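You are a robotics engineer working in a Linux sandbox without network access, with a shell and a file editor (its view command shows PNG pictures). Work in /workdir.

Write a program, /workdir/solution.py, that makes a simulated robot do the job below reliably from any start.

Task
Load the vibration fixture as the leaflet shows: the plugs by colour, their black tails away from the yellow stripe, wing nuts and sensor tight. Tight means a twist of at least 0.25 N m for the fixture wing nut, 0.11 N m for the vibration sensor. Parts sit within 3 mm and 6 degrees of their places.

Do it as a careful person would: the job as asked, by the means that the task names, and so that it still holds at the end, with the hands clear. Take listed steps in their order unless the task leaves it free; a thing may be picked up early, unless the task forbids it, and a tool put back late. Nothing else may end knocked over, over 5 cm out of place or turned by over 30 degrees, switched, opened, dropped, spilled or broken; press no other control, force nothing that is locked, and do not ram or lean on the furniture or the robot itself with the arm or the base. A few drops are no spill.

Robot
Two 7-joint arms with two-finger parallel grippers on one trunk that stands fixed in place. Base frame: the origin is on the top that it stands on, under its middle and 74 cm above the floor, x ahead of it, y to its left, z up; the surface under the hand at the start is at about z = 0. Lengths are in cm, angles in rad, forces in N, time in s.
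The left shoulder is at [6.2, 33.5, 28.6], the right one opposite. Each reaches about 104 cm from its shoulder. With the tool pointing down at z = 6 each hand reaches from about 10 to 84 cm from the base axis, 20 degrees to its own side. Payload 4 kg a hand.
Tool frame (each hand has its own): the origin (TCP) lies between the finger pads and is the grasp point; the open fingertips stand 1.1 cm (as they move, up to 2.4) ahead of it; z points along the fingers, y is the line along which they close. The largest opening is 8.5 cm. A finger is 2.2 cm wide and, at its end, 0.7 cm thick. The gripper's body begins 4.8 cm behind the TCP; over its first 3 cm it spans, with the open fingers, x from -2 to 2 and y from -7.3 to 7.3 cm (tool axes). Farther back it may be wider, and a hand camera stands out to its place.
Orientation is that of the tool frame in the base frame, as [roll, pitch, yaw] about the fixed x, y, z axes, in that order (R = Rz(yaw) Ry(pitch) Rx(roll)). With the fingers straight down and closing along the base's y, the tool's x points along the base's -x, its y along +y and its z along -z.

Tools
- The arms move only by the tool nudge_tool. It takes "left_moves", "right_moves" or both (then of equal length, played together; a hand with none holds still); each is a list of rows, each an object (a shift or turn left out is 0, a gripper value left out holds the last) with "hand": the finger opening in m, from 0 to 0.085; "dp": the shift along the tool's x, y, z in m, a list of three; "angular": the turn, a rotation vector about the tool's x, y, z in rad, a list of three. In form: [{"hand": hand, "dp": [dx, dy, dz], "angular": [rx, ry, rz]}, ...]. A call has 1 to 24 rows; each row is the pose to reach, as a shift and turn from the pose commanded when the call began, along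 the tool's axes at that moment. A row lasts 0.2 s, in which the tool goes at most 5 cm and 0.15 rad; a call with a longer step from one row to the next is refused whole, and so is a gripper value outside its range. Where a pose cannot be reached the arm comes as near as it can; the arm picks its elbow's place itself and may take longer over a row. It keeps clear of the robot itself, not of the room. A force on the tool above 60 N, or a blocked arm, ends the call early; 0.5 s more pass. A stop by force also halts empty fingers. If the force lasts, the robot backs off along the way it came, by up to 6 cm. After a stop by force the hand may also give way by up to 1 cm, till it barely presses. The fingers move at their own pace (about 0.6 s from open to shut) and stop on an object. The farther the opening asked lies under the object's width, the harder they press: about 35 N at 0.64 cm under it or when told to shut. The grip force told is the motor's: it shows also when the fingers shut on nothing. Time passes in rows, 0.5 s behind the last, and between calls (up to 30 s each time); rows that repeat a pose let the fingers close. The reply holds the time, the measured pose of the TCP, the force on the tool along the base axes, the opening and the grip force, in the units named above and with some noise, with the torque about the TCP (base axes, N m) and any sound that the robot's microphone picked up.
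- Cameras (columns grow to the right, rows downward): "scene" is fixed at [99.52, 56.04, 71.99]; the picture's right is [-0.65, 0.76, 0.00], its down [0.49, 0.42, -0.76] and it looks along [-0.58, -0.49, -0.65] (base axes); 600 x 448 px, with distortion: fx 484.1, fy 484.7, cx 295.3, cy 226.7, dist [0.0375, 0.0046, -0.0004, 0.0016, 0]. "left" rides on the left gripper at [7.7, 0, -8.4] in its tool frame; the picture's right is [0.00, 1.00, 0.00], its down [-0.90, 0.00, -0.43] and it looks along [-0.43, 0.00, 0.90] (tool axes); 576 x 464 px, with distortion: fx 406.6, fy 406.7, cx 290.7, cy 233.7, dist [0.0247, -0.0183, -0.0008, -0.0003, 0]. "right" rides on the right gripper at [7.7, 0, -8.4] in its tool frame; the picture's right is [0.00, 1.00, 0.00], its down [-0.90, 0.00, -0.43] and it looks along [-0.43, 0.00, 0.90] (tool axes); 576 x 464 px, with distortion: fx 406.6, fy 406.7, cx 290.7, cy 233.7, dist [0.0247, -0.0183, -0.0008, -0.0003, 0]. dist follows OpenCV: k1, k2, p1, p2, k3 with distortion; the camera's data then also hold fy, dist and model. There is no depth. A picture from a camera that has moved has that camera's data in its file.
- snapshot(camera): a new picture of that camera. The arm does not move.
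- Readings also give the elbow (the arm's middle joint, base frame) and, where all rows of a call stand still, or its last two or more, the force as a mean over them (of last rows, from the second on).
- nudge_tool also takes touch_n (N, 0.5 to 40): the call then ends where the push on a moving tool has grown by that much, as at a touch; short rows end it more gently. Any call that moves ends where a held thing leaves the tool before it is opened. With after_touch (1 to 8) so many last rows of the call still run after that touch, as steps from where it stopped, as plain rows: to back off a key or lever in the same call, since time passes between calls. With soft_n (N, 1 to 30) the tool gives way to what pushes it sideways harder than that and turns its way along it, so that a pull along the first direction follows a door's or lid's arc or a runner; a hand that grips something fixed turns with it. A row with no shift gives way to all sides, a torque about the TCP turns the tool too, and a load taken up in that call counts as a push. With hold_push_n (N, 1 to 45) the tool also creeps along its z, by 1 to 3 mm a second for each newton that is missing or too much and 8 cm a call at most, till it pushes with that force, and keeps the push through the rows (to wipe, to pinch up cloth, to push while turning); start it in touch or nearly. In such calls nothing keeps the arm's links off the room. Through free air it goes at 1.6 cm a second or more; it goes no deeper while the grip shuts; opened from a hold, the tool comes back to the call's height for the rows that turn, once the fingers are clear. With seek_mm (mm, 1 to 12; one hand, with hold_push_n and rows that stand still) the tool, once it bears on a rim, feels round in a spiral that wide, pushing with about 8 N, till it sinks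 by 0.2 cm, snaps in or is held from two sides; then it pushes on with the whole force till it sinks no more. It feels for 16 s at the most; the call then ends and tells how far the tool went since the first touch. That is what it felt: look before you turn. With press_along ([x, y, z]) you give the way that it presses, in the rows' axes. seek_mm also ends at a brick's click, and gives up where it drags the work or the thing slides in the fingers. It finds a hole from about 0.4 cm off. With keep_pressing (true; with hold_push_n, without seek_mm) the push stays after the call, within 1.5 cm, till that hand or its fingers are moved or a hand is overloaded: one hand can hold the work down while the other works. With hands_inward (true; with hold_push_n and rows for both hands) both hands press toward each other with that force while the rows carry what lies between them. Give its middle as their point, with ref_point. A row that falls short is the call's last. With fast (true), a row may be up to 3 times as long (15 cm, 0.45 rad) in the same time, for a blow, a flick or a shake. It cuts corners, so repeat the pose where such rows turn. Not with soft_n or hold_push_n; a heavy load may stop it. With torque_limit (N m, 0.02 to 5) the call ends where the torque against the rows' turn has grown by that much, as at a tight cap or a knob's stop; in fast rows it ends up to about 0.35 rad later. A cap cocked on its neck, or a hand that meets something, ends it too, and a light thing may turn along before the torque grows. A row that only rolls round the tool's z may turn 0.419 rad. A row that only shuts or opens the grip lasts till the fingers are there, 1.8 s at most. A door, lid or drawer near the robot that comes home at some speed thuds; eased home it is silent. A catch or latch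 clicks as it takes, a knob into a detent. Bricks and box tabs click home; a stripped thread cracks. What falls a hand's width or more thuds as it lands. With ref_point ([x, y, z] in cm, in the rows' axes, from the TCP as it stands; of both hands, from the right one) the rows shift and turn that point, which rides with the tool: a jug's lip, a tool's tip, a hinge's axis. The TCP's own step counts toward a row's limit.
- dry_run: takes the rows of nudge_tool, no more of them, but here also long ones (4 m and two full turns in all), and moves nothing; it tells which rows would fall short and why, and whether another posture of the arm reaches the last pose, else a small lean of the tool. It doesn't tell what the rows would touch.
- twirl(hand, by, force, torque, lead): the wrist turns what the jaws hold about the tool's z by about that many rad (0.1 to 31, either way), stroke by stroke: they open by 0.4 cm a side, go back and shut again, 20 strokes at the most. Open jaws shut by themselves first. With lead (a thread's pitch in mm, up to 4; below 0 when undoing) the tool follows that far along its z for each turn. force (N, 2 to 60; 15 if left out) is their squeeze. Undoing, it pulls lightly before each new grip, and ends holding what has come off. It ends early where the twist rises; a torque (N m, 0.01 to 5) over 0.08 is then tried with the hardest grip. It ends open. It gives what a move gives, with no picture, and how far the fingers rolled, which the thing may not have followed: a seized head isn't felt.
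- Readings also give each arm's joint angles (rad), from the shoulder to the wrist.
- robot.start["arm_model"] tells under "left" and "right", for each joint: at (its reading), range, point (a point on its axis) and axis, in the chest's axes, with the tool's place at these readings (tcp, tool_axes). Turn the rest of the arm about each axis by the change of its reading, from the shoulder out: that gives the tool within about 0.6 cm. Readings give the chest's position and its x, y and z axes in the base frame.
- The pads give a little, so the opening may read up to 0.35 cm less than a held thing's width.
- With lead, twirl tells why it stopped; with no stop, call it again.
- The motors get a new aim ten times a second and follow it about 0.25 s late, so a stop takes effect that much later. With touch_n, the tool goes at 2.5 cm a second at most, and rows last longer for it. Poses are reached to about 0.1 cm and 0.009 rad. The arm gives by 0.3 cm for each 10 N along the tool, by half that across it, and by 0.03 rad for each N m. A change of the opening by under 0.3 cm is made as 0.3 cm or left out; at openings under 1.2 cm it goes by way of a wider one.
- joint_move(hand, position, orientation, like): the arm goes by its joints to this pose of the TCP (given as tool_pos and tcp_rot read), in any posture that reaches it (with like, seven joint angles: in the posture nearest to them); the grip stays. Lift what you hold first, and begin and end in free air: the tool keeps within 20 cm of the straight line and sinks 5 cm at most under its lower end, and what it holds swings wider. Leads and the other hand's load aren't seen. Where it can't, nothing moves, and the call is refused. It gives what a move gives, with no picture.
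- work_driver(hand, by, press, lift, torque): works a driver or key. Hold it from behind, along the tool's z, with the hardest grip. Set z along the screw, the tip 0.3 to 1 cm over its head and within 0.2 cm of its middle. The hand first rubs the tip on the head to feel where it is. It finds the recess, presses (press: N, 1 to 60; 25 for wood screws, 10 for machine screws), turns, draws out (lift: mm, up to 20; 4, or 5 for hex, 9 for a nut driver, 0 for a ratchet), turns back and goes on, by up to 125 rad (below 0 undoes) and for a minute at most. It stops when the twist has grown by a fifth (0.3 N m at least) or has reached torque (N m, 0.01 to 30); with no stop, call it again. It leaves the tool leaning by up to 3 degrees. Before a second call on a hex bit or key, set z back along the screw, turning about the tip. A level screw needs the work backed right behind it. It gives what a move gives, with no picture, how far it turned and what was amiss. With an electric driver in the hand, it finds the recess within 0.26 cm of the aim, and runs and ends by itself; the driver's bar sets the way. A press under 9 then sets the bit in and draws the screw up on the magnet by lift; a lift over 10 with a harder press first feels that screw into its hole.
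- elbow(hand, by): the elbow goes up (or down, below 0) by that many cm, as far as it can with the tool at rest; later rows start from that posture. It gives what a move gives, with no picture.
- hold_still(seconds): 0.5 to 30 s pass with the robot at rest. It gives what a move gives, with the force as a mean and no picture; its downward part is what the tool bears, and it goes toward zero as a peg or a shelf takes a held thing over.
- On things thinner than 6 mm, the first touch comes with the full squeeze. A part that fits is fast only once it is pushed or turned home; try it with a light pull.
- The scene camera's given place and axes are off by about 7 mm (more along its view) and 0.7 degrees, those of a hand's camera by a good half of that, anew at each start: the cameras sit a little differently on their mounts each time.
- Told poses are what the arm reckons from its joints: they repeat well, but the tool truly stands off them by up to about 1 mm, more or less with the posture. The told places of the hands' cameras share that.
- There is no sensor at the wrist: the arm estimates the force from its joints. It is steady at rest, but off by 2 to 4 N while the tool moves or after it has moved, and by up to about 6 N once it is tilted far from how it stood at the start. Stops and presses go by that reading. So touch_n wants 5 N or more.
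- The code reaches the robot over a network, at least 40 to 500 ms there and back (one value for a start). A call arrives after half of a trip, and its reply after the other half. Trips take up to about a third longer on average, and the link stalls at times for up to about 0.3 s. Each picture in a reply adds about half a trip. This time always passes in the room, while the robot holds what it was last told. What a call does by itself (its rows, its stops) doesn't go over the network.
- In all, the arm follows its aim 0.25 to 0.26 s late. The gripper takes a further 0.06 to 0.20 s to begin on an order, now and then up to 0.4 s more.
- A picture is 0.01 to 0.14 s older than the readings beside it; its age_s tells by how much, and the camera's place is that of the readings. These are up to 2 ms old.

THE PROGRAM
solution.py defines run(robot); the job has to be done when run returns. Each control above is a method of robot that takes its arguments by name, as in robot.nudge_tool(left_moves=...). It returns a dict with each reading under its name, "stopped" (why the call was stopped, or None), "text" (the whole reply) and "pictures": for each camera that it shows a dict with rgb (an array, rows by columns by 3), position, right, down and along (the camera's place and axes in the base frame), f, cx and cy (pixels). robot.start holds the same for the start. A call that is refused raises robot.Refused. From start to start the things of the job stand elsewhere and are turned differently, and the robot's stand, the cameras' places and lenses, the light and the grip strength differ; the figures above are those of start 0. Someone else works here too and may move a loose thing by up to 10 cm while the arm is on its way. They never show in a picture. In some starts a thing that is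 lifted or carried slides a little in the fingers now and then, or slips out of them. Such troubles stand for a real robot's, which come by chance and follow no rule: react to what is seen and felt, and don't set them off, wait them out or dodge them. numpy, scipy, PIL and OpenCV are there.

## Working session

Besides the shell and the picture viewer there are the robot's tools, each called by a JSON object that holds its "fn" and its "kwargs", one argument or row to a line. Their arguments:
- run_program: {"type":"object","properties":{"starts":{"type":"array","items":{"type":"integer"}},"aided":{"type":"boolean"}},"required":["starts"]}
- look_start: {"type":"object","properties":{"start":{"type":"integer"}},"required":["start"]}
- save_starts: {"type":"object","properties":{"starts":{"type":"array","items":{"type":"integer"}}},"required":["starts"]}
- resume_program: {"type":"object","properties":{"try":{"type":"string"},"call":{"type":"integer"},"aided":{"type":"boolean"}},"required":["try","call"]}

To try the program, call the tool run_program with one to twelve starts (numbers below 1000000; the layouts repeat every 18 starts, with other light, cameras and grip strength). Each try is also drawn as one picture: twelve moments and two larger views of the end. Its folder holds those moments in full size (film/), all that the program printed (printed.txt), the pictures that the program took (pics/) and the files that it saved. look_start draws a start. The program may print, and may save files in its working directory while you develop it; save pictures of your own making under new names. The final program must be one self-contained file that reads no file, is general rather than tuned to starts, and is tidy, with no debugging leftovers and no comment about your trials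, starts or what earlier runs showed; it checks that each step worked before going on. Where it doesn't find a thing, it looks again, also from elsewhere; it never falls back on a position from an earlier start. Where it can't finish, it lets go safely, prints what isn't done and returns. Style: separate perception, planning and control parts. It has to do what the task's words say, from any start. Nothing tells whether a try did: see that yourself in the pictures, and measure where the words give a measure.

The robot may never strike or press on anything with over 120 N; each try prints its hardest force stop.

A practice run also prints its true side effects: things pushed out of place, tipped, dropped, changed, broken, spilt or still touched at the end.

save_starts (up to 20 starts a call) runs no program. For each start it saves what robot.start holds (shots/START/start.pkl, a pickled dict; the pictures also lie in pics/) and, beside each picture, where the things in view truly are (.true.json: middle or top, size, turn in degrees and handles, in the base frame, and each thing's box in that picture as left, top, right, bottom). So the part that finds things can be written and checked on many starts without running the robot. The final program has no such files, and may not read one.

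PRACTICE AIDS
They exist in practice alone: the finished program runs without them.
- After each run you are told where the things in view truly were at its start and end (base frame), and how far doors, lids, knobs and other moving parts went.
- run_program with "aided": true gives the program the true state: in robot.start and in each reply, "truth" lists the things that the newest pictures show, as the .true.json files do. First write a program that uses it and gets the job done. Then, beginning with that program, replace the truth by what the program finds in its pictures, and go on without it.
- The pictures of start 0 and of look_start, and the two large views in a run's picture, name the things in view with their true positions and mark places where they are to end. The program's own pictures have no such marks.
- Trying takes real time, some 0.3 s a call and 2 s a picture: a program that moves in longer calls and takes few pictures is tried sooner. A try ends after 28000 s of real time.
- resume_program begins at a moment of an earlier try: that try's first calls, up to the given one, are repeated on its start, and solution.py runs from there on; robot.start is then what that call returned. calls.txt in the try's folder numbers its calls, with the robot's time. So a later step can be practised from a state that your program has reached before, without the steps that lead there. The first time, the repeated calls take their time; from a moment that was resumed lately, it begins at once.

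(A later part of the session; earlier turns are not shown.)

```bash
cd /workdir; cat src/2a_view.py src/2b_find.py
```

```text
# ======================================================================================
# Perception
# ======================================================================================

# Each paint's range of log(red / green), log(blue / green) and log brightness, all relative to the mat.
PAINTS = {
    'mat': ((-0.04, 0.04), (-0.04, 0.04), (-0.8, 0.4)),
    'dark': ((0.14, 0.40), (0.02, 0.22), (-3.0, -0.3)),
    'plate': ((0.14, 0.32), (0.05, 0.20), (-1.5, 0.35)),
    'white': ((0.18, 0.36), (-0.10, 0.06), (-0.5, 1.0)),
    'grey': ((0.16, 0.28), (0.07, 0.17), (-0.5, 0.4)),
    'metal': ((0.11, 0.36), (-0.02, 0.22), (-3.0, 1.0)),
    'yellow': ((0.22, 0.50), (-1.30, -0.40), (-0.2, 0.5)),
    'brass': ((0.15, 0.56), (-1.10, -0.20), (-1.3, 0.5)),
    'orange': ((0.60, 1.10), (-1.10, -0.35), (-1.0, 0.4)),
    'red': ((0.70, 1.70), (-0.20, 0.20), (-1.2, 0.3)),
    'blue': ((-0.55, 0.00), (0.35, 1.00), (-1.2, 0.3)),
    'hole': ((-9.0, 9.0), (-9.0, 9.0), (-3.0, -0.3)),
}
PAINT_SOFTNESS = (0.07, 0.07, 0.25)


def finger_shape(opening):
    """The two fingers and their links, as the hand camera sees them."""
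    tip, half = fingertip(opening), opening / 2
    finger = [(0, 0), (0.6, 0), (1.35, -0.7), (1.45, -3.75), (0, -3.75)]
    link = [(0.3, -3.7), (1.5, -3.6), (2.5, -4.0), (3.6, -7.0), (0.3, -7.0)]
    return Shape('fingers', [Solid(*[[(x, side * (half + y), tip + z) for y, z in outline] for x in (-width, width)], 'dark')
                             for side in (-1, 1) for outline, width in ((finger, 1.1), (link, 1.4))])


class View:
    """A picture of a hand camera, with the tool pose and finger opening at which it was taken."""

    def __init__(self, picture, tool, opening, mount):
        self.rgb = picture['rgb'].astype(np.float32)
        self.size = self.rgb.shape[:2]
        self.focal = np.array([picture['f'], picture.get('fy', picture['f'])])
        self.centre = np.array([picture['cx'], picture['cy']])
        self.lens = np.r_[picture.get('dist', []), np.zeros(5)][:5]
        axes = np.c_[picture['right'], picture['down'], picture['along']]
        self.told = frame(picture['position'], Rotation.from_matrix(axes).as_matrix())
        self.tool, self.opening, self.likeness = tool, opening, {}
        self.remount(mount)

    def remount(self, mount):
        """Corrects the camera's told place by how it truly sits on the hand."""
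        self.camera = self.told @ mount
        self.eye, self.from_world = place_of(self.camera), inverse(self.camera)
        fingers = self.silhouette(finger_shape(self.opening), self.tool)
        self.usable = cv2.dilate(fingers, np.ones((3, 3)), iterations=22 if np.allclose(mount, np.eye(4)) else 5) == 0

    def project(self, points):
        """Pixels of points in the base frame."""
        local = apply(self.from_world, points)
        x, y = np.moveaxis(np.clip(local[..., :2] / np.maximum(local[..., 2:], 0.5), -2, 2), -1, 0)
        k1, k2, p1, p2, k3 = self.lens
        r = np.minimum(x * x + y * y, 1.2)
        scale = 1 + r * (k1 + r * (k2 + r * k3))
        bent = [x * scale + 2 * p1 * x * y + p2 * (r + 2 * x * x), y * scale + p1 * (r + 2 * y * y) + 2 * p2 * x * y]
        return np.stack(bent, -1) * self.focal + self.centre

    def sample(self, image, pixels):
        """Values of an image at pixels; zero outside the picture."""
        flat = np.asarray(pixels, np.float32).reshape(-1, pixels.shape[-2], 2)
        values = cv2.remap(np.asarray(image, np.float32), flat, None, cv2.INTER_LINEAR)
        return values.reshape(pixels.shape[:-1] + image.shape[2:])

    def pixel_size(self, point):
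        return np.linalg.norm(point - self.eye, axis=-1) / self.focal[0]

    def draw(self, canvas, solid, pose, value):
        hull = cv2.convexHull(np.round(16 * self.project(apply(pose, solid.corners))).astype(np.int32))
        cv2.fillConvexPoly(canvas, hull, value, shift=4)

    def silhouette(self, shape, pose):
        canvas = np.zeros(self.size, np.uint8)
        for solid in shape.solids:
            self.draw(canvas, solid, pose, 1)
        return canvas

    def covered(self, things):
        canvas = np.zeros(self.size, np.uint8)
        for thing in things:
            canvas |= self.silhouette(thing.shape, thing.pose)
        return canvas

    @cached_property
    def tints(self):
        logs = np.log(cv2.GaussianBlur(self.rgb, (0, 0), 0.7) + 8)
        red, green, blue = np.moveaxis(logs, -1, 0)
        mat = (green - red > 0.11) & (green - red < 0.4) & (green - blue > 0.02) & (green - blue < 0.25) & (green > 4)
        red, green, blue = np.moveaxis(logs - np.median(logs[mat] if mat.sum() > 500 else [[4.8, 5.04, 4.93]], 0), -1, 0)
        return red - green, blue - green, (red + green + blue) / 3

    @cached_property
    def stands_out(self):
        """How much each pixel's brightness differs from its wider surroundings, from 0 to 1."""
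        level = np.clip(128 + 80 * self.tints[2], 0, 255).astype(np.uint8)
        contrast = cv2.absdiff(level, cv2.medianBlur(level, 61)).astype(np.float32)
        return cv2.morphologyEx(np.clip((contrast - 5) / 10, 0, 1), cv2.MORPH_CLOSE, np.ones((5, 5)))

    def like(self, paint):
        """How well each pixel fits a paint, from 0 to 1."""
        if paint not in self.likeness:
            off = [np.maximum(low - tint, tint - high) / softness
                   for tint, (low, high), softness in zip(self.tints, PAINTS[paint], PAINT_SOFTNESS)]
            self.likeness[paint] = np.clip(1 - np.maximum.reduce(off), 0, 1)
        return self.likeness[paint]


def ray_entries(shape, pose, eye, points):
    """Where the rays from the eye through the points enter each body (1 is at the point; inf: missed)."""
    normals, offsets, firsts = shape.planes
    back = inverse(pose)
    eye = apply(back, eye)
    slope = (apply(back, points) - eye) @ normals.T
    crossing = (offsets - normals @ eye) / np.where(abs(slope) < 1e-9, 1e-9, slope)
    enter = np.maximum.reduceat(np.where(slope < 0, crossing, 0), firsts, axis=1)
    leave = np.minimum.reduceat(np.where(slope >= 0, crossing, np.inf), firsts, axis=1)
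    return np.where(enter < leave, enter, np.inf)


def outline(view, thing, others):
    """Points (in the thing's frame) on its visible borders, with their outward directions and paints."""
    points, tangents, one, two, numbers = thing.shape.edge_points
    rays = apply(inverse(thing.pose), view.eye) - points
    keep = ((one * rays).sum(1) > 0) != ((two * rays).sum(1) > 0)
    outward = unit(np.cross(tangents[keep], rays[keep]) + 1e-9)
    outward *= np.sign((outward * (one + two)[keep]).sum(1, keepdims=True))
    points, paints = points[keep], np.array([solid.paint for solid in thing.shape.solids])[numbers[keep]]
    places = apply(thing.pose, points)
    beside = apply(thing.pose, points + outward * 2.5 * view.pixel_size(places)[:, None])
    on_edge = apply(thing.pose, points + outward * 0.005)
    keep = view.sample(view.usable, view.project(places)[None])[0] > 0.99
    sight = unit(thing.middle - view.eye)
    for other in [thing] + [other for other in others if other is not thing]:
        if np.linalg.norm(np.cross(other.middle - view.eye, sight)) < other.shape.radius + 1.5 * thing.shape.radius:
            same = paints[:, None] == np.array([solid.paint for solid in other.shape.solids if not solid.mark])
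            next_to = ray_entries(other.shape, other.pose, view.eye, beside)
            keep &= ~((ray_entries(other.shape, other.pose, view.eye, on_edge) < 0.995) | (next_to < 0.985)
                      | (same & np.isfinite(next_to))).any(1)
    return points[keep], outward[keep], paints[keep]


def match_edges(view, thing, others, reach):
    """Finds the picture's edge across each border point; gives points, normals, edge positions, weights."""
    points, outward, paints = outline(view, thing, others)
    if not len(points):
        return points, np.zeros((0, 2)), np.zeros(0), np.zeros(0)
    pixels = view.project(apply(thing.pose, points))
    normals = unit(view.project(apply(thing.pose, points + 0.02 * outward)) - pixels)
    steps = np.arange(-reach - 3, reach + 3.1, 0.5)
    lines = pixels[:, None] + steps[:, None] * normals[:, None]
    along = (normals[:, ::-1] * (1, -1))[:, None]
    colours = sum(view.sample(view.rgb, lines + k * along) for k in (-1, 0, 1)) / 3
    strength = np.linalg.norm(colours[:, 7:-3] + colours[:, 6:-4] - colours[:, 4:-6] - colours[:, 3:-7], axis=2)
    strength *= view.sample(view.usable, lines[:, 5:-5]) > 0.99
    likeness = np.zeros(lines.shape[:2])
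    for paint in set(paints):
        likeness[paints == paint] = view.sample(view.like(paint), lines[paints == paint])
    before, middle, after = strength[:, :-2], strength[:, 1:-1], strength[:, 2:]
    fitting = 0.15 + likeness[:, 2:-10] * (1 - 0.8 * likeness[:, 10:-2])
    merit = np.sqrt(middle) * fitting * ((middle >= before) & (middle > after)) * np.exp(-0.7 * (steps[6:-6] / reach) ** 2)
    best = np.arange(len(points)), merit.argmax(1)
    curve = np.minimum(before[best] - 2 * middle[best] + after[best], -1e-6)
    offsets = steps[6:-6][best[1]] + 0.25 * np.clip((before[best] - after[best]) / curve, -1, 1)
    weights = np.clip((middle[best] - 8) / 30, 0, 1) * np.minimum(fitting[best] + 0.2, 1) * (merit[best] > 0)
    return points, normals, (pixels * normals).sum(1) + offsets, weights


def fit_edges(arrange, spread, reaches, others=()):
    """Fits parameters so that model borders lie on picture edges.

    arrange(parameters) lists (view, thing) pairs; spread is how far each parameter may be from zero.
    Returns the parameters and the share of border points that found their edge.
    """
    spread = np.array(spread, float)
    values, support = np.zeros(len(spread)), 0.0
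    for reach in reaches:
        matches = [match_edges(view, thing, others, reach) for view, thing in arrange(values)]
        weights = np.concatenate([match[3] for match in matches])
        if len(weights) < 8:
            return values, 0.0

        def misses(parameters):
            return np.concatenate([(view.project(apply(thing.pose, points)) * normals).sum(1) - edges
                                   for (view, thing), (points, normals, edges, _) in zip(arrange(parameters), matches)])

        start, start_miss = values, misses(values)
        slopes = np.array([misses(values + step) - start_miss for step in 1e-4 * np.eye(len(values))]).T / 1e-4
        miss = start_miss
        for scale in (reach / 2, reach / 3, reach / 4, reach / 4):
            weighted = slopes.T * weights / (1 + (miss / scale) ** 2) / (4 * scale) ** 2
            values = start - np.linalg.solve(weighted @ slopes + np.diag(spread ** -2.0),
                                             weighted @ start_miss + start / spread ** 2)
            miss = start_miss + slopes @ (values - start)
        support = np.mean((abs(miss) < 1.0) & (weights > 0.1))
    return values, support


def paint_map(shape, pose, eye, draw, size):
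    """Number of the nearest solid's paint at each pixel (0: none), and the list of paints."""
    paints = sorted({solid.paint for solid in shape.solids})
    canvas = np.zeros(size, np.uint8)
    for solid in sorted(shape.solids, key=lambda solid: (
            solid.mark, -np.linalg.norm(apply(pose, solid.corners) - eye, axis=1).min())):
        draw(canvas, solid, pose, 1 + paints.index(solid.paint))
    return canvas, paints


def stencil(canvas, paints, gap, ring_width):
    """Weights for each paint's pixels (together 1), and for a ring of pixels a gap away from them."""
    masks = {paint: canvas == number for number, paint in enumerate(paints, 1) if paint != 'hole'}
    roots = {paint: np.sqrt(mask.sum()) for paint, mask in masks.items() if mask.any()}
    weights = {paint: masks[paint] / np.float32(root * sum(roots.values())) for paint, root in roots.items()}
    distance = cv2.distanceTransform((canvas == 0).astype(np.uint8), cv2.DIST_L2, 3)
    ring = (distance > gap) & (distance <= gap + ring_width)
    return weights, ring / np.float32(max(ring.sum(), 1))


def evidence(view, paints, others):
    """Per paint where a new thing could show it, and where something other than mat is unaccounted for."""
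    parts = view.covered([other for other in others if other.shape is not BASE]) > 0
    plate = view.covered([other for other in others if other.shape is BASE]) > 0
    free = view.usable & ~parts
    inside = {paint: view.like(paint) * free for paint in paints}
    unexplained = (1 - view.like('mat')) * free
    if plate.any():
        plate = cv2.dilate(plate.astype(np.uint8), np.ones((5, 5))) > 0
        for paint in {'metal', 'grey', 'dark', 'brass'} & set(paints):
            inside[paint] = np.where(plate, inside[paint] * view.stands_out, inside[paint])
        unexplained = np.where(plate, view.stands_out * free, unexplained)
    return inside, unexplained


def rate(view, thing, seen):
    """How well a thing at its pose explains the picture: near 1 if well, and if it is in full view."""
    weights, ring = stencil(*paint_map(thing.shape, thing.pose, view.eye, view.draw, view.size),
                            2.0, max(2.0, 0.3 / view.pixel_size(thing.middle)))
    inside, unexplained = seen
    in_picture = view.sample(np.ones(view.size), view.project(apply(thing.pose, thing.shape.corners))[None]).mean()
    return in_picture * (sum((weights[paint] * inside[paint]).sum() for paint in weights) - 0.7 * (ring * unexplained).sum())


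def propose(view, shape, rest, seen, centre, radius, floor, count):
    """Likely poses of a resting shape near a spot: its image, turned step by step, is slid over the picture."""
    height = floor + apply(shape.rests[rest], shape.middle)[2]
    cell = max(shape.radius / 22, 1.5 * view.pixel_size(np.r_[centre[:2], height]))
    half, span = int((shape.radius + 1) / cell), int((radius + shape.radius) / cell)
    steps = np.arange(-span, span + 1) * cell
    grid = np.stack(np.broadcast_arrays(centre[0] + steps, centre[1] + steps[:, None], height), -1)
    pixels = view.project(grid)
    inside, unexplained = {paint: view.sample(image, pixels) for paint, image in seen[0].items()}, view.sample(seen[1], pixels)
    sight = view.eye - grid[span, span]

    def draw(canvas, solid, pose, value):
        corners = apply(pose, solid.corners) + (0, 0, floor - height)
        flat = (corners - sight * corners[:, 2:] / sight[2])[:, :2] / cell + half
        cv2.fillConvexPoly(canvas, cv2.convexHull(np.round(16 * flat).astype(np.int32)), value, shift=4)

    yaws = np.arange(0, shape.period, 0.1 if shape.radius > 8 else 0.2)
    best, best_yaw = np.full(grid.shape[:2], -1.0), np.zeros(grid.shape[:2])
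    for yaw in yaws:
        weights, ring = stencil(*paint_map(shape, about_z(yaw) @ shape.rests[rest], sight, draw, (2 * half + 1,) * 2),
                                1.0, max(1.5, 0.4 / cell))
        layers = [(inside[paint], weights[paint]) for paint in weights] + [(unexplained, -0.7 * ring)]
        scores = sum(cv2.filter2D(image, -1, kernel, borderType=cv2.BORDER_CONSTANT) for image, kernel in layers)
        best_yaw[scores > best], best = yaw, np.maximum(best, scores)
    best[np.hypot(steps, steps[:, None]) > radius] = -1
    found = []
    while len(found) < count and best.max() > 0.2:
        at = np.unravel_index(best.argmax(), best.shape)
        found.append(Thing(shape, shift(*grid[at][:2], floor) @ about_z(best_yaw[at]) @ shape.rests[rest], rest, best[at]))
        best[np.linalg.norm(grid - grid[at], axis=2) < min(shape.radius, 3.0)] = -1
    return found


def refine(views, thing, others, slack=0.5, lift=0.0, tilt=0.0):
    """Fits a thing's pose to the pictures' edges; lift and tilt say how far it may leave its level."""
    middle = frame(thing.middle)

    def moved(change):
        return Thing(thing.shape, nudged(middle, change) @ inverse(middle) @ thing.pose, thing.rest, thing.score)

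    reach = np.clip(slack / min(view.pixel_size(thing.middle) for view in views), 3, 18)
    spread = np.maximum([2 * slack, 2 * slack, lift, tilt, tilt, 0.3], 1e-4)
    change, support = fit_edges(lambda change: [(view, moved(change)) for view in views], spread,
                                (reach, max(reach / 2, 3), max(reach / 4, 2.5), 2), others)
    return moved(change), support


def find(view, shape, others, centre, radius, rests=None, floors=(0.0,), count=1):
    """The best-fitting things of a shape near a spot in one picture, best first."""
    seen = evidence(view, {solid.paint for solid in shape.solids}, others)
    found = []
    for rest, floor in itertools.product(rests or shape.rests, floors):
        for guess in propose(view, shape, rest, seen, centre, radius, floor, count):
            thing, support = refine([view], guess, others, 0.5 if shape.radius > 4 else 0.25)
            thing.score = rate(view, thing, seen) * (0.75 + 0.25 * support)
            found.append(thing)
    return sorted(found, key=lambda thing: -thing.score)


def shown(view, thing):
    """The share of a thing's corners that lie in the picture, clear of the fingers."""
    return view.sample(view.usable, view.project(apply(thing.pose, thing.shape.corners))[None]).mean()


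def coverage(view, thing):
    """How far the visible part of a thing's outline is filled with the right paints."""
    canvas, paints = paint_map(thing.shape, thing.pose, view.eye, view.draw, view.size)
    weights, _ = stencil(canvas * view.usable, paints, 0, 0)
    return sum((weights[paint] * view.like(paint)).sum() for paint in weights)


def ground_point(view):
    """Where the middle of the picture meets the table."""
    return view.eye - view.camera[:3, 2] * view.eye[2] / view.camera[2, 2]


class Ground:
    """A map of the table top: how mat-like and how white each cell has looked."""
    CELL, CORNER, SIZE = 0.5, np.array([-15.0, -85.0]), (340, 260)

    def __init__(self):
        rows, columns = np.indices(self.SIZE)
        self.points = np.dstack([self.CORNER[0] + columns * self.CELL, self.CORNER[1] + rows * self.CELL, 0 * rows])
        self.mat, self.white = np.zeros(self.SIZE, np.float32), np.zeros(self.SIZE, np.float32)

    def add(self, view):
        pixels = view.project(self.points)
        self.mat = np.maximum(self.mat, view.sample(cv2.erode(view.like('mat'), np.ones((3, 3))) * view.usable, pixels))
        self.white = np.maximum(self.white, view.sample(view.like('white') * view.usable, pixels))

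    def add_footprint(self, thing):
        """A part stands on the mat, so the ground under it is mat too."""
        flat = (apply(thing.pose, thing.shape.corners)[:, :2] - self.CORNER) / self.CELL
        hull = cv2.convexHull(np.round(flat).astype(np.int32))
        cv2.fillConvexPoly(self.mat, hull, 1.0)
        cv2.polylines(self.mat, [hull], True, 1.0, 7)

    def room(self, points):
        """Distance from each point to the nearest cell that isn't known to be mat."""
        mat = cv2.morphologyEx((self.mat > 0.5).astype(np.uint8), cv2.MORPH_CLOSE, np.ones((3, 3)))
        cells = ((np.asarray(points)[None, :, :2] - self.CORNER) / self.CELL).astype(np.float32)
        return cv2.remap(cv2.distanceTransform(mat, cv2.DIST_L2, 3), cells, None, cv2.INTER_NEAREST)[0] * self.CELL

    def board(self, facing):
        """The leaning board that faces a point: a long white foot edge with mat before it and at both ends."""
        white = np.where(self.mat > 0.5, -1, self.white).astype(np.float32)
        mat = np.where(self.mat > 0.5, 1, -self.white).astype(np.float32)
        steps = np.arange(-52, 53) * self.CELL
        best, best_yaw = np.zeros(self.SIZE), np.zeros(self.SIZE)
        for yaw in np.arange(0, 2 * PI, 0.05):
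            along = abs(steps * np.cos(yaw) + steps[:, None] * np.sin(yaw))
            back = steps[:, None] * np.cos(yaw) - steps * np.sin(yaw)
            board, front = (along < 21) & (back > 0) & (back < 3), (along < 21) & (back < 0) & (back > -2)
            ends = (along > 21) & (along < 24) & (back > 0) & (back < 3)
            scores = (cv2.filter2D(white, -1, 0.45 * board / board.sum())
                      + cv2.filter2D(mat, -1, 0.3 * front / front.sum() + 0.25 * ends / ends.sum()))
            scores *= (self.points - facing) @ (-np.sin(yaw), np.cos(yaw), 0) > 0
            best_yaw[scores > best], best = yaw, np.maximum(best, scores)
        at = np.unravel_index(best.argmax(), best.shape)
        return Thing(LEAFLET, frame(self.points[at]) @ about_z(best_yaw[at]), score=best[at])


def calibrate(views, base, others):
    """Finds how the camera sits on the hand from several pictures of the base; gives the mount and the fit's support."""
    mount, support = inverse(views[0].told) @ views[0].camera, 0.0
    for reaches in ((18, 10, 5), (3, 2, 2)):
        def correction(values):
            return nudged(np.eye(4), values[:6])

        def base_pose(values):
            return nudged(base.pose, np.r_[values[6:8], 0, 0, 0, values[8]])

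        def arrange(values):
            undo, pose = inverse(correction(values)), base_pose(values)
            return [(view, Thing(BASE, frame(wobble) @ view.camera @ undo @ view.from_world @ pose))
                    for view, wobble in zip(views, values[9:].reshape(-1, 3))]

        values, support = fit_edges(arrange, [0.5] * 3 + [0.01] * 3 + [1, 1, 0.1] + [0.03] * 3 * len(views), reaches, others)
        mount, base.pose = mount @ correction(values), base_pose(values)
        for view in views:
            view.remount(mount)
    return mount, support
```

```bash
cd /workdir; cat src/2c_scene.py src/3a_reach.py
```

```text
KIT = {BASE: 1, LEAFLET: 1, SADDLE: 2, BAR: 1, **{shape: 2 for shape in PLUGS.values()}, SENSOR: 1, NUT: 2}
RECOGNISED = 0.5


class Scene:
    """What is known of the table: where the things of the kit are, and where the mat is."""

    def __init__(self):
        self.things, self.ground = [], Ground()

    def all(self, shape):
        return [thing for thing in self.things if thing.shape is shape]

    def besides(self, *left_out):
        return [thing for thing in self.things if thing not in left_out]

    @property
    def base(self):
        return self.all(BASE)[0]

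    @property
    def stack(self):
        return [self.base] + [thing for thing in self.things if thing.mounted]

    def missing(self):
        return [shape for shape, count in KIT.items() if len(self.all(shape)) < count]

    def take_stock(self, views):
        """Looks in the pictures for what is missing of the kit."""
        for view in views:
            self.ground.add(view)
        for shape in self.missing():
            if shape is LEAFLET:
                found = [self.ground.board(base.middle) for base in self.all(BASE)]
            else:
                rests = [rest for rest in shape.rests if rest in ('level', 'upright')]
                found = [thing for view in views for thing in find(
                    view, shape, self.things, ground_point(view), 0.8 * view.eye[2], rests, count=3)]
            for thing in sorted(found, key=lambda thing: -thing.score):
                if thing.score > RECOGNISED and shape in self.missing() and not self.overlaps(thing):
                    self.things.append(thing)
                    self.ground.add_footprint(thing)

    def overlaps(self, thing):
        return any(thing.boxes.grown(-0.15).touches(other.boxes.grown(-0.15))
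                   for other in self.besides(thing) if thing.shape is not LEAFLET)

    def sharpen(self, views):
        """Fits all things anew to the pictures that show them."""
        for thing in self.things:
            showing = [view for view in views if shown(view, thing) > (0.2 if thing.shape is LEAFLET else 0.9)]
            if showing and thing.shape is not BASE:
                fitted, support = refine(showing, thing, self.besides(thing), 1.2)
                if support > 0.4:
                    thing.pose = fitted.pose

    def recognise(self, views, thing, radius):
        """Finds a loose thing again near where it was; if it isn't there, it counts as missing."""
        others = self.besides(thing)
        found = find(views[0], thing.shape, others, thing.middle, radius, floors=[max(thing.floor[2, 3], 0)])
        if len(views) > 1:
            seen = [evidence(view, {solid.paint for solid in thing.shape.solids}, others) for view in views]
            for number, guess in enumerate(found):
                found[number], support = refine(views, guess, others, 0.2)
                found[number].score = np.mean([rate(view, found[number], signs) for view, signs in zip(views, seen)])
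                found[number].score *= 0.75 + 0.25 * support
        best = max(found, key=lambda guess: guess.score, default=None)
        if best is None or best.score < RECOGNISED:
            self.things.remove(thing)
            return False
        if thing.shape.period < 2 * PI and best.pose[:3, 0] @ thing.pose[:3, 0] < 0:
            best.pose = best.pose @ about_z(PI)
        thing.pose, thing.rest, thing.score = best.pose, best.rest, best.score
        return True

    def fixture(self):
        """The base with all that is mounted on it, as one thing."""
        back = inverse(self.base.pose)
        solids = [solid.moved(back @ part.pose) for part in self.stack[1:] for solid in part.shape.solids]
        return Thing(Shape('fixture', BASE.solids + solids), self.base.pose)

    def track_fixture(self, view, search=False):
        """Corrects the fixture's pose by a picture; tells whether it was seen there."""
        fixture, others = self.fixture(), self.besides(*self.stack)
        if search:
            found = find(view, fixture.shape, others, fixture.middle, 14.0)
            fixture = found[0] if found else fixture
        fitted, support = refine([view], fixture, others, 0.25)
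        if support < 0.4:
            return False
        change = fitted.pose @ inverse(self.base.pose)
        for part in self.stack:
            part.pose = change @ part.pose
        return True

    def track_part(self, view, part, lift=0.0, tilt=0.0):
        """Corrects the pose of a part on the fixture by a picture; tells whether it was seen there."""
        fitted, support = refine([view], part, self.besides(part), 0.25, lift, tilt)
        if support < 0.35 or coverage(view, fitted) < 0.45:
            return False
        part.pose = fitted.pose
        return True

    def track_held(self, view, thing):
        """Corrects the pose of a thing in the fingers, where it may have slid; tells whether it was seen there."""
        pads, others = view.tool @ shift(z=1.5), self.besides(thing)

        def fit(start, spread, reaches):
            def moved(change):
                return Thing(thing.shape, pads @ nudged(start, change) @ inverse(pads) @ thing.pose)

            change, support = fit_edges(lambda change: [(view, moved(change))], spread, reaches, others)
            return support * coverage(view, moved(change)), moved(change).pose

        merit, pose = fit(np.eye(4), (0.15, 0.04, 0.04, 0.003, 0.005, 0.005), (5, 3, 2, 2))
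        slid = max((fit(shift(x, 0, z), (0.6, 0.04, 0.6, 0.003, 0.15, 0.005), (14, 8, 4, 2, 2))
                    for x, z in ((0, 0), (-0.5, 0), (0.5, 0), (0, 0.5))), key=lambda result: result[0])
        if slid[0] > 1.15 * merit + 0.04:
            merit, pose = slid
        thing.pose = pose
        return merit > 0.2


# ======================================================================================
# Planning
# ======================================================================================

ROW_SHIFT, ROW_TURN = 4.0, 0.14


class Reach:
    """Kinematics of one arm with its elbow up."""

    def __init__(self, start, side):
        model = start['arm_model'][side]
        points = np.array(model['point']) + start['chest position']
        self.shoulder = points[1]
        self.upper, self.fore = np.linalg.norm(points[3] - points[1]), np.linalg.norm(points[5] - points[3])
        self.hand = np.linalg.norm(np.array(model['tcp']) + start['chest position'] - points[5])
        back, signs = np.eye(4), []
        for axis, angle in zip(unit(np.array(model['axis'])), model['at']):
            signs.append(np.sign((back[:3, :3] @ axis).sum()))
            back = back @ turn(-angle * axis)
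        self.signs = np.array(signs)
        self.tool_at_zero = back[:3, :3] @ np.array(model['tool_axes']).T

    def posture(self, tool):
        """Joint angles, elbow and wrist for a tool pose, or None where the arm can't take it."""
        wrist = place_of(tool) - self.hand * tool[:3, 2]
        x, y, z = wrist - self.shoulder
        out, span = np.hypot(x, y), np.sqrt(x * x + y * y + z * z)
        if not (26.0 < span < self.upper + self.fore - 1.2 and out > 16.0):
            return None
        azimuth = np.arctan2(y, x)
        bend = PI - np.arccos((self.upper ** 2 + self.fore ** 2 - span ** 2) / (2 * self.upper * self.fore))
        lean = np.arctan2(out, z) - np.arctan2(self.fore * np.sin(bend), self.upper + self.fore * np.cos(bend))
        rest = (about_z(azimuth) @ about_y(lean + bend))[:3, :3].T @ tool[:3, :3] @ self.tool_at_zero.T
        joints = np.array([azimuth, lean, 0, bend, np.arctan2(rest[1, 2], rest[0, 2]),
                           np.arccos(np.clip(rest[2, 2], -1, 1)), np.arctan2(rest[2, 1], -rest[2, 0])])
        if abs(azimuth) > 2.4 or abs(joints[4]) > 2.2 or not 0.2 < joints[5] < 1.97 or abs(joints[6]) > 2.97:
            return None
        elbow = self.shoulder + self.upper * apply(about_z(azimuth) @ about_y(lean), UP)
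        return joints * self.signs, elbow, wrist

    def strain(self, tool):
        """How near a reachable pose comes to the arm's limits: 0 is at ease."""
        joints = abs(self.posture(tool)[0])
        near = np.array([joints[6] - 2.4, 0.75 - joints[3], joints[3] - 2.2, 0.5 - joints[5], joints[5] - 1.7])
        return 4 * np.maximum(near, 0).sum()

    @staticmethod
    def forearm(elbow, wrist):
        along = unit(elbow - wrist)
        across = unit(np.cross(UP, along))
        return Boxes((elbow + wrist)[None] / 2, np.c_[along, across, np.cross(along, across)][None],
                     np.array([[np.linalg.norm(elbow - wrist) / 2, 5.0, 4.8]]))


def straight(start, goal, long_way=False, stride=ROW_SHIFT):
    """Evenly spaced poses after start up to goal; the tool's tilt and spin change separately."""
    tilts, spins = [], []
    for pose in (start, goal):
        axis = np.cross(-UP, pose[:3, 2])
        size = np.linalg.norm(axis)
        tilts.append(axis * (np.arctan2(size, -pose[2, 2]) / max(size, 1e-9)))
        spins.append(yaw_of(turn(-tilts[-1]) @ pose @ DOWN))
    tilt, spin, way = tilts[1] - tilts[0], wrap(spins[1] - spins[0]), place_of(goal) - place_of(start)
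    if long_way:
        spin -= 2 * PI * np.sign(spin)
    count = int(np.ceil(max(np.linalg.norm(way) / stride, (np.linalg.norm(tilt) + abs(spin)) / ROW_TURN, 1e-6)))
    return [frame(place_of(start) + way * k) @ turn(tilts[0] + tilt * k) @ about_z(spins[0] + spin * k) @ DOWN
            for k in np.arange(1, count + 1) / count]


class Space:
    """Where one arm may go among given obstacles, with its opening and what it holds."""

    def __init__(self, reach, obstacles, opening, load=None):
        self.reach, self.obstacles, self.load = reach, obstacles, load
        self.fingers, self.hand = finger_boxes(opening), hand_boxes(opening)

    def allows(self, tool, margin=0.0):
        posture = self.reach.posture(tool)
        if posture is None:
            return False
        hand = Boxes.join([self.hand.at(tool).grown(0.25), Reach.forearm(*posture[1:])])
        near = self.fingers.at(tool)
        if self.load is not None:
            near = Boxes.join([near, self.load.at(tool)])
        return (hand.lowest().min() > 0.5 + margin and near.lowest().min() > margin - 0.45
                and not Boxes.join([hand, near]).touches(self.obstacles, margin))

    def passable(self, start, poses, margin):
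        """Whether the arm can follow the poses; less room is asked close to both ends."""
        postures = [self.reach.posture(pose) for pose in poses]
        if any(posture is None for posture in postures):
            return False
        first = self.reach.posture(start)
        joints = [posture[0] for posture in ([first] if first else []) + postures]
        if len(joints) > 1 and abs(np.diff(joints, axis=0)).max() > 0.8:
            return False
        ends = np.array([place_of(start), place_of(poses[-1])])
        for before, pose in zip([start] + poses, poses):
            for probe in (straight(before, pose, stride=2.0) if place_of(pose)[2] < 22 else [pose]):
                from_ends = np.linalg.norm(ends[:, :2] - place_of(probe)[:2], axis=1).min()
                if not self.allows(probe, min(margin, 0.3 * from_ends)):
                    return False
        return True

    def route(self, start, goal, margin=1.0):
        """The lowest clear way between two poses, as a list of rows; None if there is none."""
        lifts = sorted(itertools.product((0, 4, 9, 16, 26, 36), repeat=2), key=sum)
        for detour in (False, True):
            for rise, fall in lifts:
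                leave, arrive = raised(start, rise), raised(goal, fall)
                if (rise and not self.allows(leave)) or (fall and not self.allows(arrive)):
                    continue
                for long_way in (False, True):
                    across = straight(leave, arrive, long_way, ROW_SHIFT / (2 if detour else 1))
                    poses = ((straight(start, leave) if rise else []) + (self.bowed(leave, across) if detour else across)
                             + (straight(arrive, goal) if fall else []))
                    if self.passable(start, poses, margin):
                        return poses
        return None

    def bowed(self, start, poses):
        """The poses moved from their straight line toward the arm's easy working radius."""
        bowed = []
        for k, pose in enumerate(poses, 1):
            out = (place_of(pose) - self.reach.shoulder) * (1, 1, 0)
            length = np.linalg.norm(place_of(poses[-1]) - place_of(start))
            push = np.clip(45 - np.linalg.norm(out), -0.3 * length, 0.3 * length) * np.sin(PI * k / len(poses))
            bowed.append(frame(unit(out) * push) @ pose)
        return bowed


def looking_at(target, distance, yaw, slant=0.0):
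    """Tool pose whose camera sees the target in mid picture; at slant 0 it looks straight down."""
    rotation = about_z(yaw) @ DOWN @ about_y(0.445 - slant)
    return frame(target) @ rotation @ frame(-apply(CAMERA_ON_TOOL, (0, 0, distance)))
```

```bash
cd /workdir; cat src/3b_plan.py src/4a_arm.py
```

```text
HOVER = 8.0
STAND_UP_TILT = {NUT: 0.47, SENSOR: 0.0}


@dataclass
class Thread:
    """How a part is screwed on."""
    entry: float  # its height over its seat when the thread takes
    pitch: float
    strokes: tuple  # the angles after which the fingers can take it anew
    opening: float  # lets the fingers turn back around it
    stop_twist: float
    proof_twist: float


THREADS = {NUT: Thread(0.8, 0.125, (PI, PI / 2), 4.6, 0.5, 0.4), SENSOR: Thread(0.3, 0.08, (PI, PI / 3), 3.3, 0.25, 0.22)}


@dataclass(eq=False)
class Grip:
    """A way to hold a resting part. An onward grip suits its next stage: standing it up, or mounting it."""
    name: tuple
    tool: np.ndarray  # in the frame of the floor under the part
    holds: np.ndarray  # the part in the tool frame
    width: float
    opening: float
    cost: float
    onward: bool
    by_tips: bool = False


def make_grip(resting, point, facing, pitch, roll, width, opening, depth, cost, onward):
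    """A grip whose fingertips reach a depth beyond a point, but stay off the floor.

    The camera looks in from the side that facing names; a positive pitch raises it.
    """
    tool = frame(point) @ about_z(facing + PI) @ DOWN @ about_y(pitch) @ about_x(roll) @ shift(z=depth - fingertip(width))
    lowest = min(finger_boxes(gap).at(tool).lowest().min() for gap in (width, opening))
    tool = tool @ shift(z=min(lowest - 0.17, 0) / -tool[2, 2])
    return Grip((point[0], facing, pitch, roll, width), tool, inverse(tool) @ resting, width, opening,
                cost + abs(roll) * 2, onward)


def beam_grips(shape):
    width, resting = (SADDLE_WIDTH if shape is SADDLE else BAR_WIDTH), shape.rests['level']
    offsets = {2.3: 0.0, 0.0: 0.4, -2.3: 0.8, 4.6: 1.0, -4.6: 1.2, 6.3: 1.5, -6.3: 1.5}
    leans = [(pitch, 0) for pitch in (0.17, 0.35, 0.0, 0.52, -0.25, -0.52)] + [(0.17, 0.1), (0.17, -0.1)]
    for facing, offset, (pitch, roll) in itertools.product((0, PI), offsets, leans):
        yield make_grip(resting, (offset * np.cos(facing), 0, 0.6), facing, pitch, roll, width, width + 1.3, 0.6,
                        offsets[offset] + 2 * abs(pitch - 0.17) + 2 * bool(roll),
                        abs(offset) < 3 and -0.1 < pitch < 0.4 and not roll)


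def plug_grips(shape):
    resting = shape.rests['level']
    body, _, axis = place_of(resting)
    for facing, lean, roll in itertools.product((PI, 0), (0, 0.25, 0.5, -0.25), (0, 0.3, -0.3)):
        pitch = -lean * np.cos(facing)
        tail = body + 3.55 + 1.4 * max(-lean, 0)
        yield make_grip(resting, (tail, 0, axis), facing, pitch, roll, PLUG_TAIL, 3.0, 0.8,
                        2 * abs(lean) + 0.2 * (facing == 0), abs(lean) < 0.3)
    for facing, pitch in itertools.product((0, PI), (0, 0.25, -0.25, 0.5, -0.5)):
        yield make_grip(resting, (body, 0, axis), facing, pitch, 0, PLUG_WIDTH, 4.0, 0.8, abs(pitch), False)
    for facing, lean, roll in itertools.product((0, PI), (0, 0.25), (0, 0.3, -0.3)):
        yield make_grip(resting, (body - 3.2, 0, axis), facing, lean * np.cos(facing), roll, PLUG_TAIL, 3.0, 0.8,
                        1 + lean, False)


def upright_grips(shape):
    width, facings = (NUT_BODY, 2) if shape is NUT else (SENSOR_FLATS, 6)
    for facing, pitch in itertools.product(np.arange(facings) * 2 * PI / facings, (0, 0.35, -0.35)):
        yield make_grip(shape.rests['upright'], (0, 0, 0.6), facing, pitch, 0, width, 3.3, 0.6, abs(pitch), pitch == 0)


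def lying_sensor_grips():
    resting = SENSOR.rests['level']
    foot = resting[0, 3]
    for facing, pitch in ((PI, PI / 4), (0, -PI / 4)):
        yield make_grip(resting, (foot + 1.57, 0, 0.93), facing, pitch, 0, SENSOR_BODY, 3.3, 0.05, 0.5 * (pitch < 0), True)
    for facing, pitch, roll in itertools.product((0, PI), (0, 0.3, -0.3), (0, 0.2, -0.2)):
        yield make_grip(resting, (foot + 2.15, 0, 0.93), facing, pitch, roll, SENSOR_BODY, 3.3, 0.8, abs(pitch), False)


def lying_nut_grips(rest):
    """From wing tip to wing tip, the low finger on the low wing; or from foot to wing tops, to move it."""
    likely = {'rolled left': 0.11, 'rolled right': -0.11}.get(rest, 0.0)
    ahead = {'nose down': 0.9, 'inverted': 0.0}.get(rest, 1.0)
    for facing, pitch, roll in itertools.product((0, PI), (0, 0.25, -0.25), (0.0, 0.11, -0.11)):
        rolled = shift(z=NUT_BODY / 2) @ about_x(roll) @ shift(z=-NUT_BODY / 2)
        tool = (rolled @ shift(0.5 if pitch else ahead) @ about_z(facing + PI) @ DOWN @ about_y(pitch)
                @ shift(z=-fingertip(NUT_SPAN)))
        tool = raised(tool, -finger_boxes(NUT_SPAN).at(tool).lowest().min())
        holds = inverse(tool) @ rolled @ NUT.rests['level']
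        yield Grip((facing, pitch, roll), tool, holds, NUT_SPAN, 4.6, 3.5 * (roll != likely) + 6 * abs(pitch),
                   facing == pitch == 0, by_tips=True)
    for facing, pitch in itertools.product((PI / 2, -PI / 2), (0, 0.3, -0.3)):
        yield make_grip(NUT.rests[rest], (-0.1, 0, 0.85), facing, pitch, 0, 1.85, 3.4, 0.8, 3 + abs(pitch), False)


@lru_cache(maxsize=None)
def grips(shape, rest):
    if rest == 'upright':
        return list(upright_grips(shape))
    if shape in STAND_UP_TILT:
        return list(lying_nut_grips(rest) if shape is NUT else lying_sensor_grips())
    return list(beam_grips(shape) if shape in (SADDLE, BAR) else plug_grips(shape))


@dataclass(eq=False)
class Transfer:
    """One pick and place: onto the seat, or else onto the mat, where a given outcome is expected."""
    thing: Thing
    arm: object
    grip: Grip
    goal: np.ndarray
    cost: float
    outcome: Thing = None
    stroke: float = 0.0

    @property
    def pick(self):
        return self.thing.floor @ self.grip.tool

    @property
    def hover(self):
        return self.pick @ shift(z=-HOVER)

    @property
    def place(self):
        return self.goal @ inverse(self.grip.holds)

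    @property
    def lead(self):
        """From how high over its goal the part is lowered."""
        if self.outcome is None and self.thing.shape in (SADDLE, BAR):
            return STUD_TOP + 1.5 - self.goal[2, 3]
        return 3.5


class Planner:
    """Chooses the arm, the grip and, where one grip can't do it all, the spot for putting a part down between."""

    def __init__(self, scene, arms):
        self.scene, self.arms = scene, arms

    def obstacles(self, without=None):
        return Boxes.join([TRUNK] + [thing.boxes.grown(0.8 if thing.shape is LEAFLET else 0.0)
                                     for thing in self.scene.besides(without)])

    def space(self, arm, opening, without=None, holds=None):
        load = None if holds is None else without.shape.boxes.at(holds)
        return Space(arm.reach, self.obstacles(without), opening, load)

    def effort(self, space, tools, margin):
        """What it costs an arm to take these poses one after the other: infinite if it can't."""
        if not all(space.allows(tool, margin) for tool in tools):
            return np.inf
        rolls = [space.reach.posture(tool)[0][6] for tool in tools]
        if abs(np.diff(rolls)).max() > 1.5:
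            return np.inf
        return max(space.reach.strain(tool) for tool in tools) + 0.7 * (not space.allows(tools[0], 0.8))

    def pick_effort(self, space, grip, floor):
        tool = floor @ grip.tool
        return self.effort(space, [tool, tool @ shift(z=-3), tool @ shift(z=-HOVER), raised(tool, 5)], 0.2)

    def place_effort(self, space, grip, goal):
        tool = goal @ inverse(grip.holds)
        return self.effort(space, [tool, raised(tool, 5), tool @ shift(z=-5)], 0.4)

    def mount_effort(self, space, grip, seat, stroke):
        tool = seat @ inverse(grip.holds)
        tools = [tool @ about_z(angle) for angle in np.arange(stroke + 0.2, 0, -0.3) if stroke]
        tools += [tool, raised(tool, 3), raised(tool, max(STUD_TOP + 2 - seat[2, 3], 6))]
        return self.effort(space, tools, 0.05) + (1.5 if 0 < stroke < PI else 0)

    def spots(self, thing, resting):
        """Poses of a thing on open mat, the nearest and most open first."""
        points = self.scene.ground.points[::8, ::8].reshape(-1, 3)
        points = points[self.scene.ground.room(points) > 5]
        boxes = self.obstacles(thing)
        outside = abs(np.einsum('nbi,bij->nbj', points[:, None] - boxes.centres, boxes.axes)) - boxes.halves
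        clear = np.linalg.norm(np.maximum(outside, 0), axis=2).min(1)
        ways = np.linalg.norm(points - thing.middle, axis=1) + 0.5 * np.linalg.norm(points - self.scene.base.middle, axis=1)
        for point in points[np.argsort(ways - 5 * np.minimum(clear, 10))[:120]]:
            floors = [frame(point) @ about_z(yaw) for yaw in np.arange(12) * PI / 6]
            yield [floor for floor in floors if self.is_open(thing.shape, floor @ resting, boxes)]

    def is_open(self, shape, pose, obstacles):
        return (self.scene.ground.room(apply(pose, shape.corners[::3])).min() > 2.5
                and not shape.boxes.at(pose).touches(obstacles, 2.0))

    def plan(self, thing, seats):
        """The next transfer that brings a thing nearer to one of its equivalent seats, or None."""
        shape = thing.shape
        spaces = lru_cache(maxsize=None)(lambda arm, opening: self.space(arm, opening, thing))
        picks = []
        for arm, grip in itertools.product(self.arms, grips(shape, thing.rest)):
            cost = self.pick_effort(spaces(arm, grip.opening), grip, thing.floor)
            if cost < np.inf:
                distance, angle = apart(arm.aim, thing.floor @ grip.tool @ shift(z=-HOVER))
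                cost += grip.cost + 2 * thing.failed_grips.count(grip.name) + min(0.1 * distance + angle, 1.0)
                picks.append((arm, grip, cost))
        onward = [pick for pick in picks if pick[1].onward]
        if shape in STAND_UP_TILT and thing.rest != 'upright':
            direct = self.via_mat(thing, onward, spaces, 'upright', self.followers(shape, 'upright'))
            followers = self.followers(shape, 'level')
        else:
            thread = THREADS.get(shape)
            endings = {(arm, grip): [
                (self.mount_effort(spaces(arm, thread.opening if thread else grip.opening), grip, seat, stroke), seat, stroke)
                for seat in seats for stroke in (thread.strokes if thread else [0])]
                for arm, grip, _ in self.followers(shape, thing.rest)}
            direct = self.first_passable([Transfer(thing, arm, grip, seat, cost + more, stroke=stroke)
                                          for arm, grip, cost in onward for more, seat, stroke in endings[arm, grip]])
            followers = [(arm, grip, grip.cost + min(end[0] for end in ends)) for (arm, grip), ends in endings.items()]
        if direct and direct.cost < 4.0:
            return direct
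        staged = self.via_mat(thing, picks, spaces, 'upright' if thing.rest == 'upright' else 'level', followers)
        if staged:
            staged.cost += 3.0
        return min(filter(None, (direct, staged)), key=lambda transfer: transfer.cost, default=None)

    def followers(self, shape, rest):
        return [(arm, grip, grip.cost) for arm in self.arms for grip in grips(shape, rest) if grip.onward]

    def via_mat(self, thing, picks, spaces, rest, followers):
        """The best transfer to a nearby spot on the mat where the thing rests as asked, and a follower can take it."""
        shape = thing.shape
        picks, followers = [sorted([way for way in ways if way[2] < np.inf], key=lambda way: way[2])[:12]
                            for ways in (picks, followers)]
        resting = released = shape.rests[rest]
        if rest == 'upright' != thing.rest:
            resting, released = tipped(0), shape.grounded(tipped(STAND_UP_TILT[shape]))
        options, workable = [], 0
        for rank, floors in enumerate(self.spots(thing, released) if picks and followers else ()):
            known = len(options)
            for floor in floors:
                outcome = Thing(shape, floor @ resting, rest)
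                later = min(cost + self.pick_effort(spaces(arm, grip.opening), grip, outcome.floor)
                            for arm, grip, cost in followers)
                for arm, grip, cost in picks if later < np.inf else ():
                    transfer = Transfer(thing, arm, grip, floor @ released, 0.0, outcome)
                    transfer.cost = (cost + later + 0.03 * rank + 0.1 * apart(transfer.pick, transfer.place)[1]
                                     + self.place_effort(spaces(arm, grip.opening + 0.6), grip, transfer.goal))
                    if transfer.cost < np.inf and self.over_mat(transfer.place):
                        options.append(transfer)
            workable += len(options) > known
            if workable >= 6:
                break
        return self.first_passable(options)

    def over_mat(self, tool):
        """Whether a low, slanting hand stays over ground that was seen to be free."""
        along = apply(tool, [(0, 0, -back) for back in (10, 20, 30)])
        return bool(((self.scene.ground.room(along) > 3) | (along[:, 2] > 17)).all())

    def first_passable(self, transfers):
        for transfer in sorted(transfers, key=lambda transfer: transfer.cost)[:12]:
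            if transfer.cost < np.inf:
                space = self.space(transfer.arm, transfer.grip.width, transfer.thing, transfer.grip.holds)
                arrival = raised(transfer.place, transfer.lead)
                if space.route(raised(transfer.pick, 3), arrival):
                    return transfer
        return None

    def viewpoints(self, arm, target, distance, turned=0.0):
        """Tool poses from which the arm's camera sees a point, the easiest first."""
        space = self.space(arm, 8.5)
        inward = np.arctan2(*(arm.reach.shoulder - target)[1::-1])
        options = [(looking_at(target, distance + 8 * slant, inward + turned + yaw, slant), slant + 0.2 * abs(yaw))
                   for slant in (0.0, 0.2, 0.35, 0.5) for yaw in (0, 0.8, -0.8, 1.6, -1.6, 2.4, -2.4)]
        options = [(tool, cost + arm.reach.strain(tool)) for tool, cost in options if space.allows(tool, 2.0)]
        return [tool for tool, _ in sorted(options, key=lambda option: option[1])]


# ======================================================================================
# Control
# ======================================================================================

class Trouble(Exception):
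    """A step did not work."""


class Slipped(Trouble):
    """What the hand held has left it."""


class Arm:
    """One arm with its gripper and camera; keeps track of the commanded pose (its aim)."""

    def __init__(self, robot, side):
        self.robot, self.side = robot, side
        self.reach = Reach(robot.start, side)
        self.reply = robot.start
        self.aim = self.pose
        self.mount = np.eye(4)
        self.load, self.holds = None, None

    def reading(self, name):
        return np.array(self.reply[f'{self.side}_{name}'], float)

    @property
    def pose(self):
        return frame(self.reading('tool_pos'), Rotation.from_euler('xyz', self.reading('tcp_rot')).as_matrix())

    @property
    def width(self):
        return float(self.reading('width'))

    def accept(self, reply, goal):
        """Takes note of a move's reply; returns why the move ended short of its goal, or None."""
        self.reply, stopped = reply, reply['stopped']
        distance, angle = apart(goal, self.pose)
        if not stopped and (distance > 0.5 or angle > 0.06):
            stopped = 'fell short'
        self.aim = self.pose if stopped else goal
        if self.load is not None:
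            self.load.pose = self.aim @ self.holds
            if 'left the tool' in (stopped or ''):
                raise Slipped(f'the {self.load.shape.name} slipped out of the fingers')
        return stopped

    def play(self, steps, goal, opening, **options):
        """One call of rows, each a shift and a rotation vector from the present aim."""
        rows = [{'dp': (np.array(way) / 100).tolist(), 'angular': [float(part) for part in spin]} for way, spin in steps]
        if opening is not None:
            rows[0]['hand'] = float(np.clip(opening, 0, 8.5)) / 100
        return self.accept(self.robot.nudge_tool(**{f'{self.side}_moves': rows}, **options), goal)

    def follow(self, poses, opening=None, **options):
        """Moves through the poses; returns why it stopped early, or None."""
        for first in range(0, len(poses), 24):
            part = poses[first:first + 24]
            steps = [inverse(self.aim) @ pose for pose in part]
            stopped = self.play([(place_of(step), rotation_vector(step)) for step in steps], part[-1], opening, **options)
            if stopped:
                return stopped
        return None

    def move(self, goal, opening=None, stride=ROW_SHIFT):
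        return self.follow(straight(self.aim, goal, stride=stride), opening)

    def feel(self, goal, force=6.0):
        """Moves slowly toward the goal till it touches something; returns how much of the way is left."""
        start = self.aim
        poses = straight(start, goal, stride=0.5)
        stopped = self.follow(poses, touch_n=force)
        way = place_of(goal) - place_of(start)
        left = (place_of(goal) - place_of(self.aim)) @ unit(way)
        if stopped and "row's line" in stopped:
            self.aim = frame(-left * unit(way)) @ goal
        return left

    def roll(self, angle, step, sink=0.0, **options):
        """Turns about the tool's axis while sinking along it."""
        count = int(np.ceil(abs(angle) / step))
        steps = [((0, 0, sink * k), (0, 0, angle * k)) for k in np.arange(1, count + 1) / count]
        return self.play(steps, self.aim @ shift(z=sink) @ about_z(angle), None, **options)

    def grip(self, opening):
        self.follow([self.aim] * 2, opening)

    def release(self, opening):
        self.load = None
        self.grip(opening)

    def swing_to(self, goal):
        """Goes by the joints to a pose in free air, ending with the elbow up."""
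        return self.accept(self.robot.joint_move(
            hand=self.side, position=place_of(goal).tolist(), like=self.reach.posture(goal)[0].tolist(),
            orientation=Rotation.from_matrix(goal[:3, :3]).as_euler('xyz').tolist()), goal)

    def raise_elbow(self):
        posture = self.reach.posture(self.aim)
        if posture is not None and posture[1][2] - self.reading('elbow')[2] > 3:
            self.accept(self.robot.elbow(hand=self.side, by=float(posture[1][2] - self.reading('elbow')[2])), self.aim)

    def look(self):
        """A picture with the arm at rest."""
        self.follow([self.aim])
        return View(self.robot.snapshot(camera=self.side)['pictures'][self.side], self.pose, self.width, self.mount)
```

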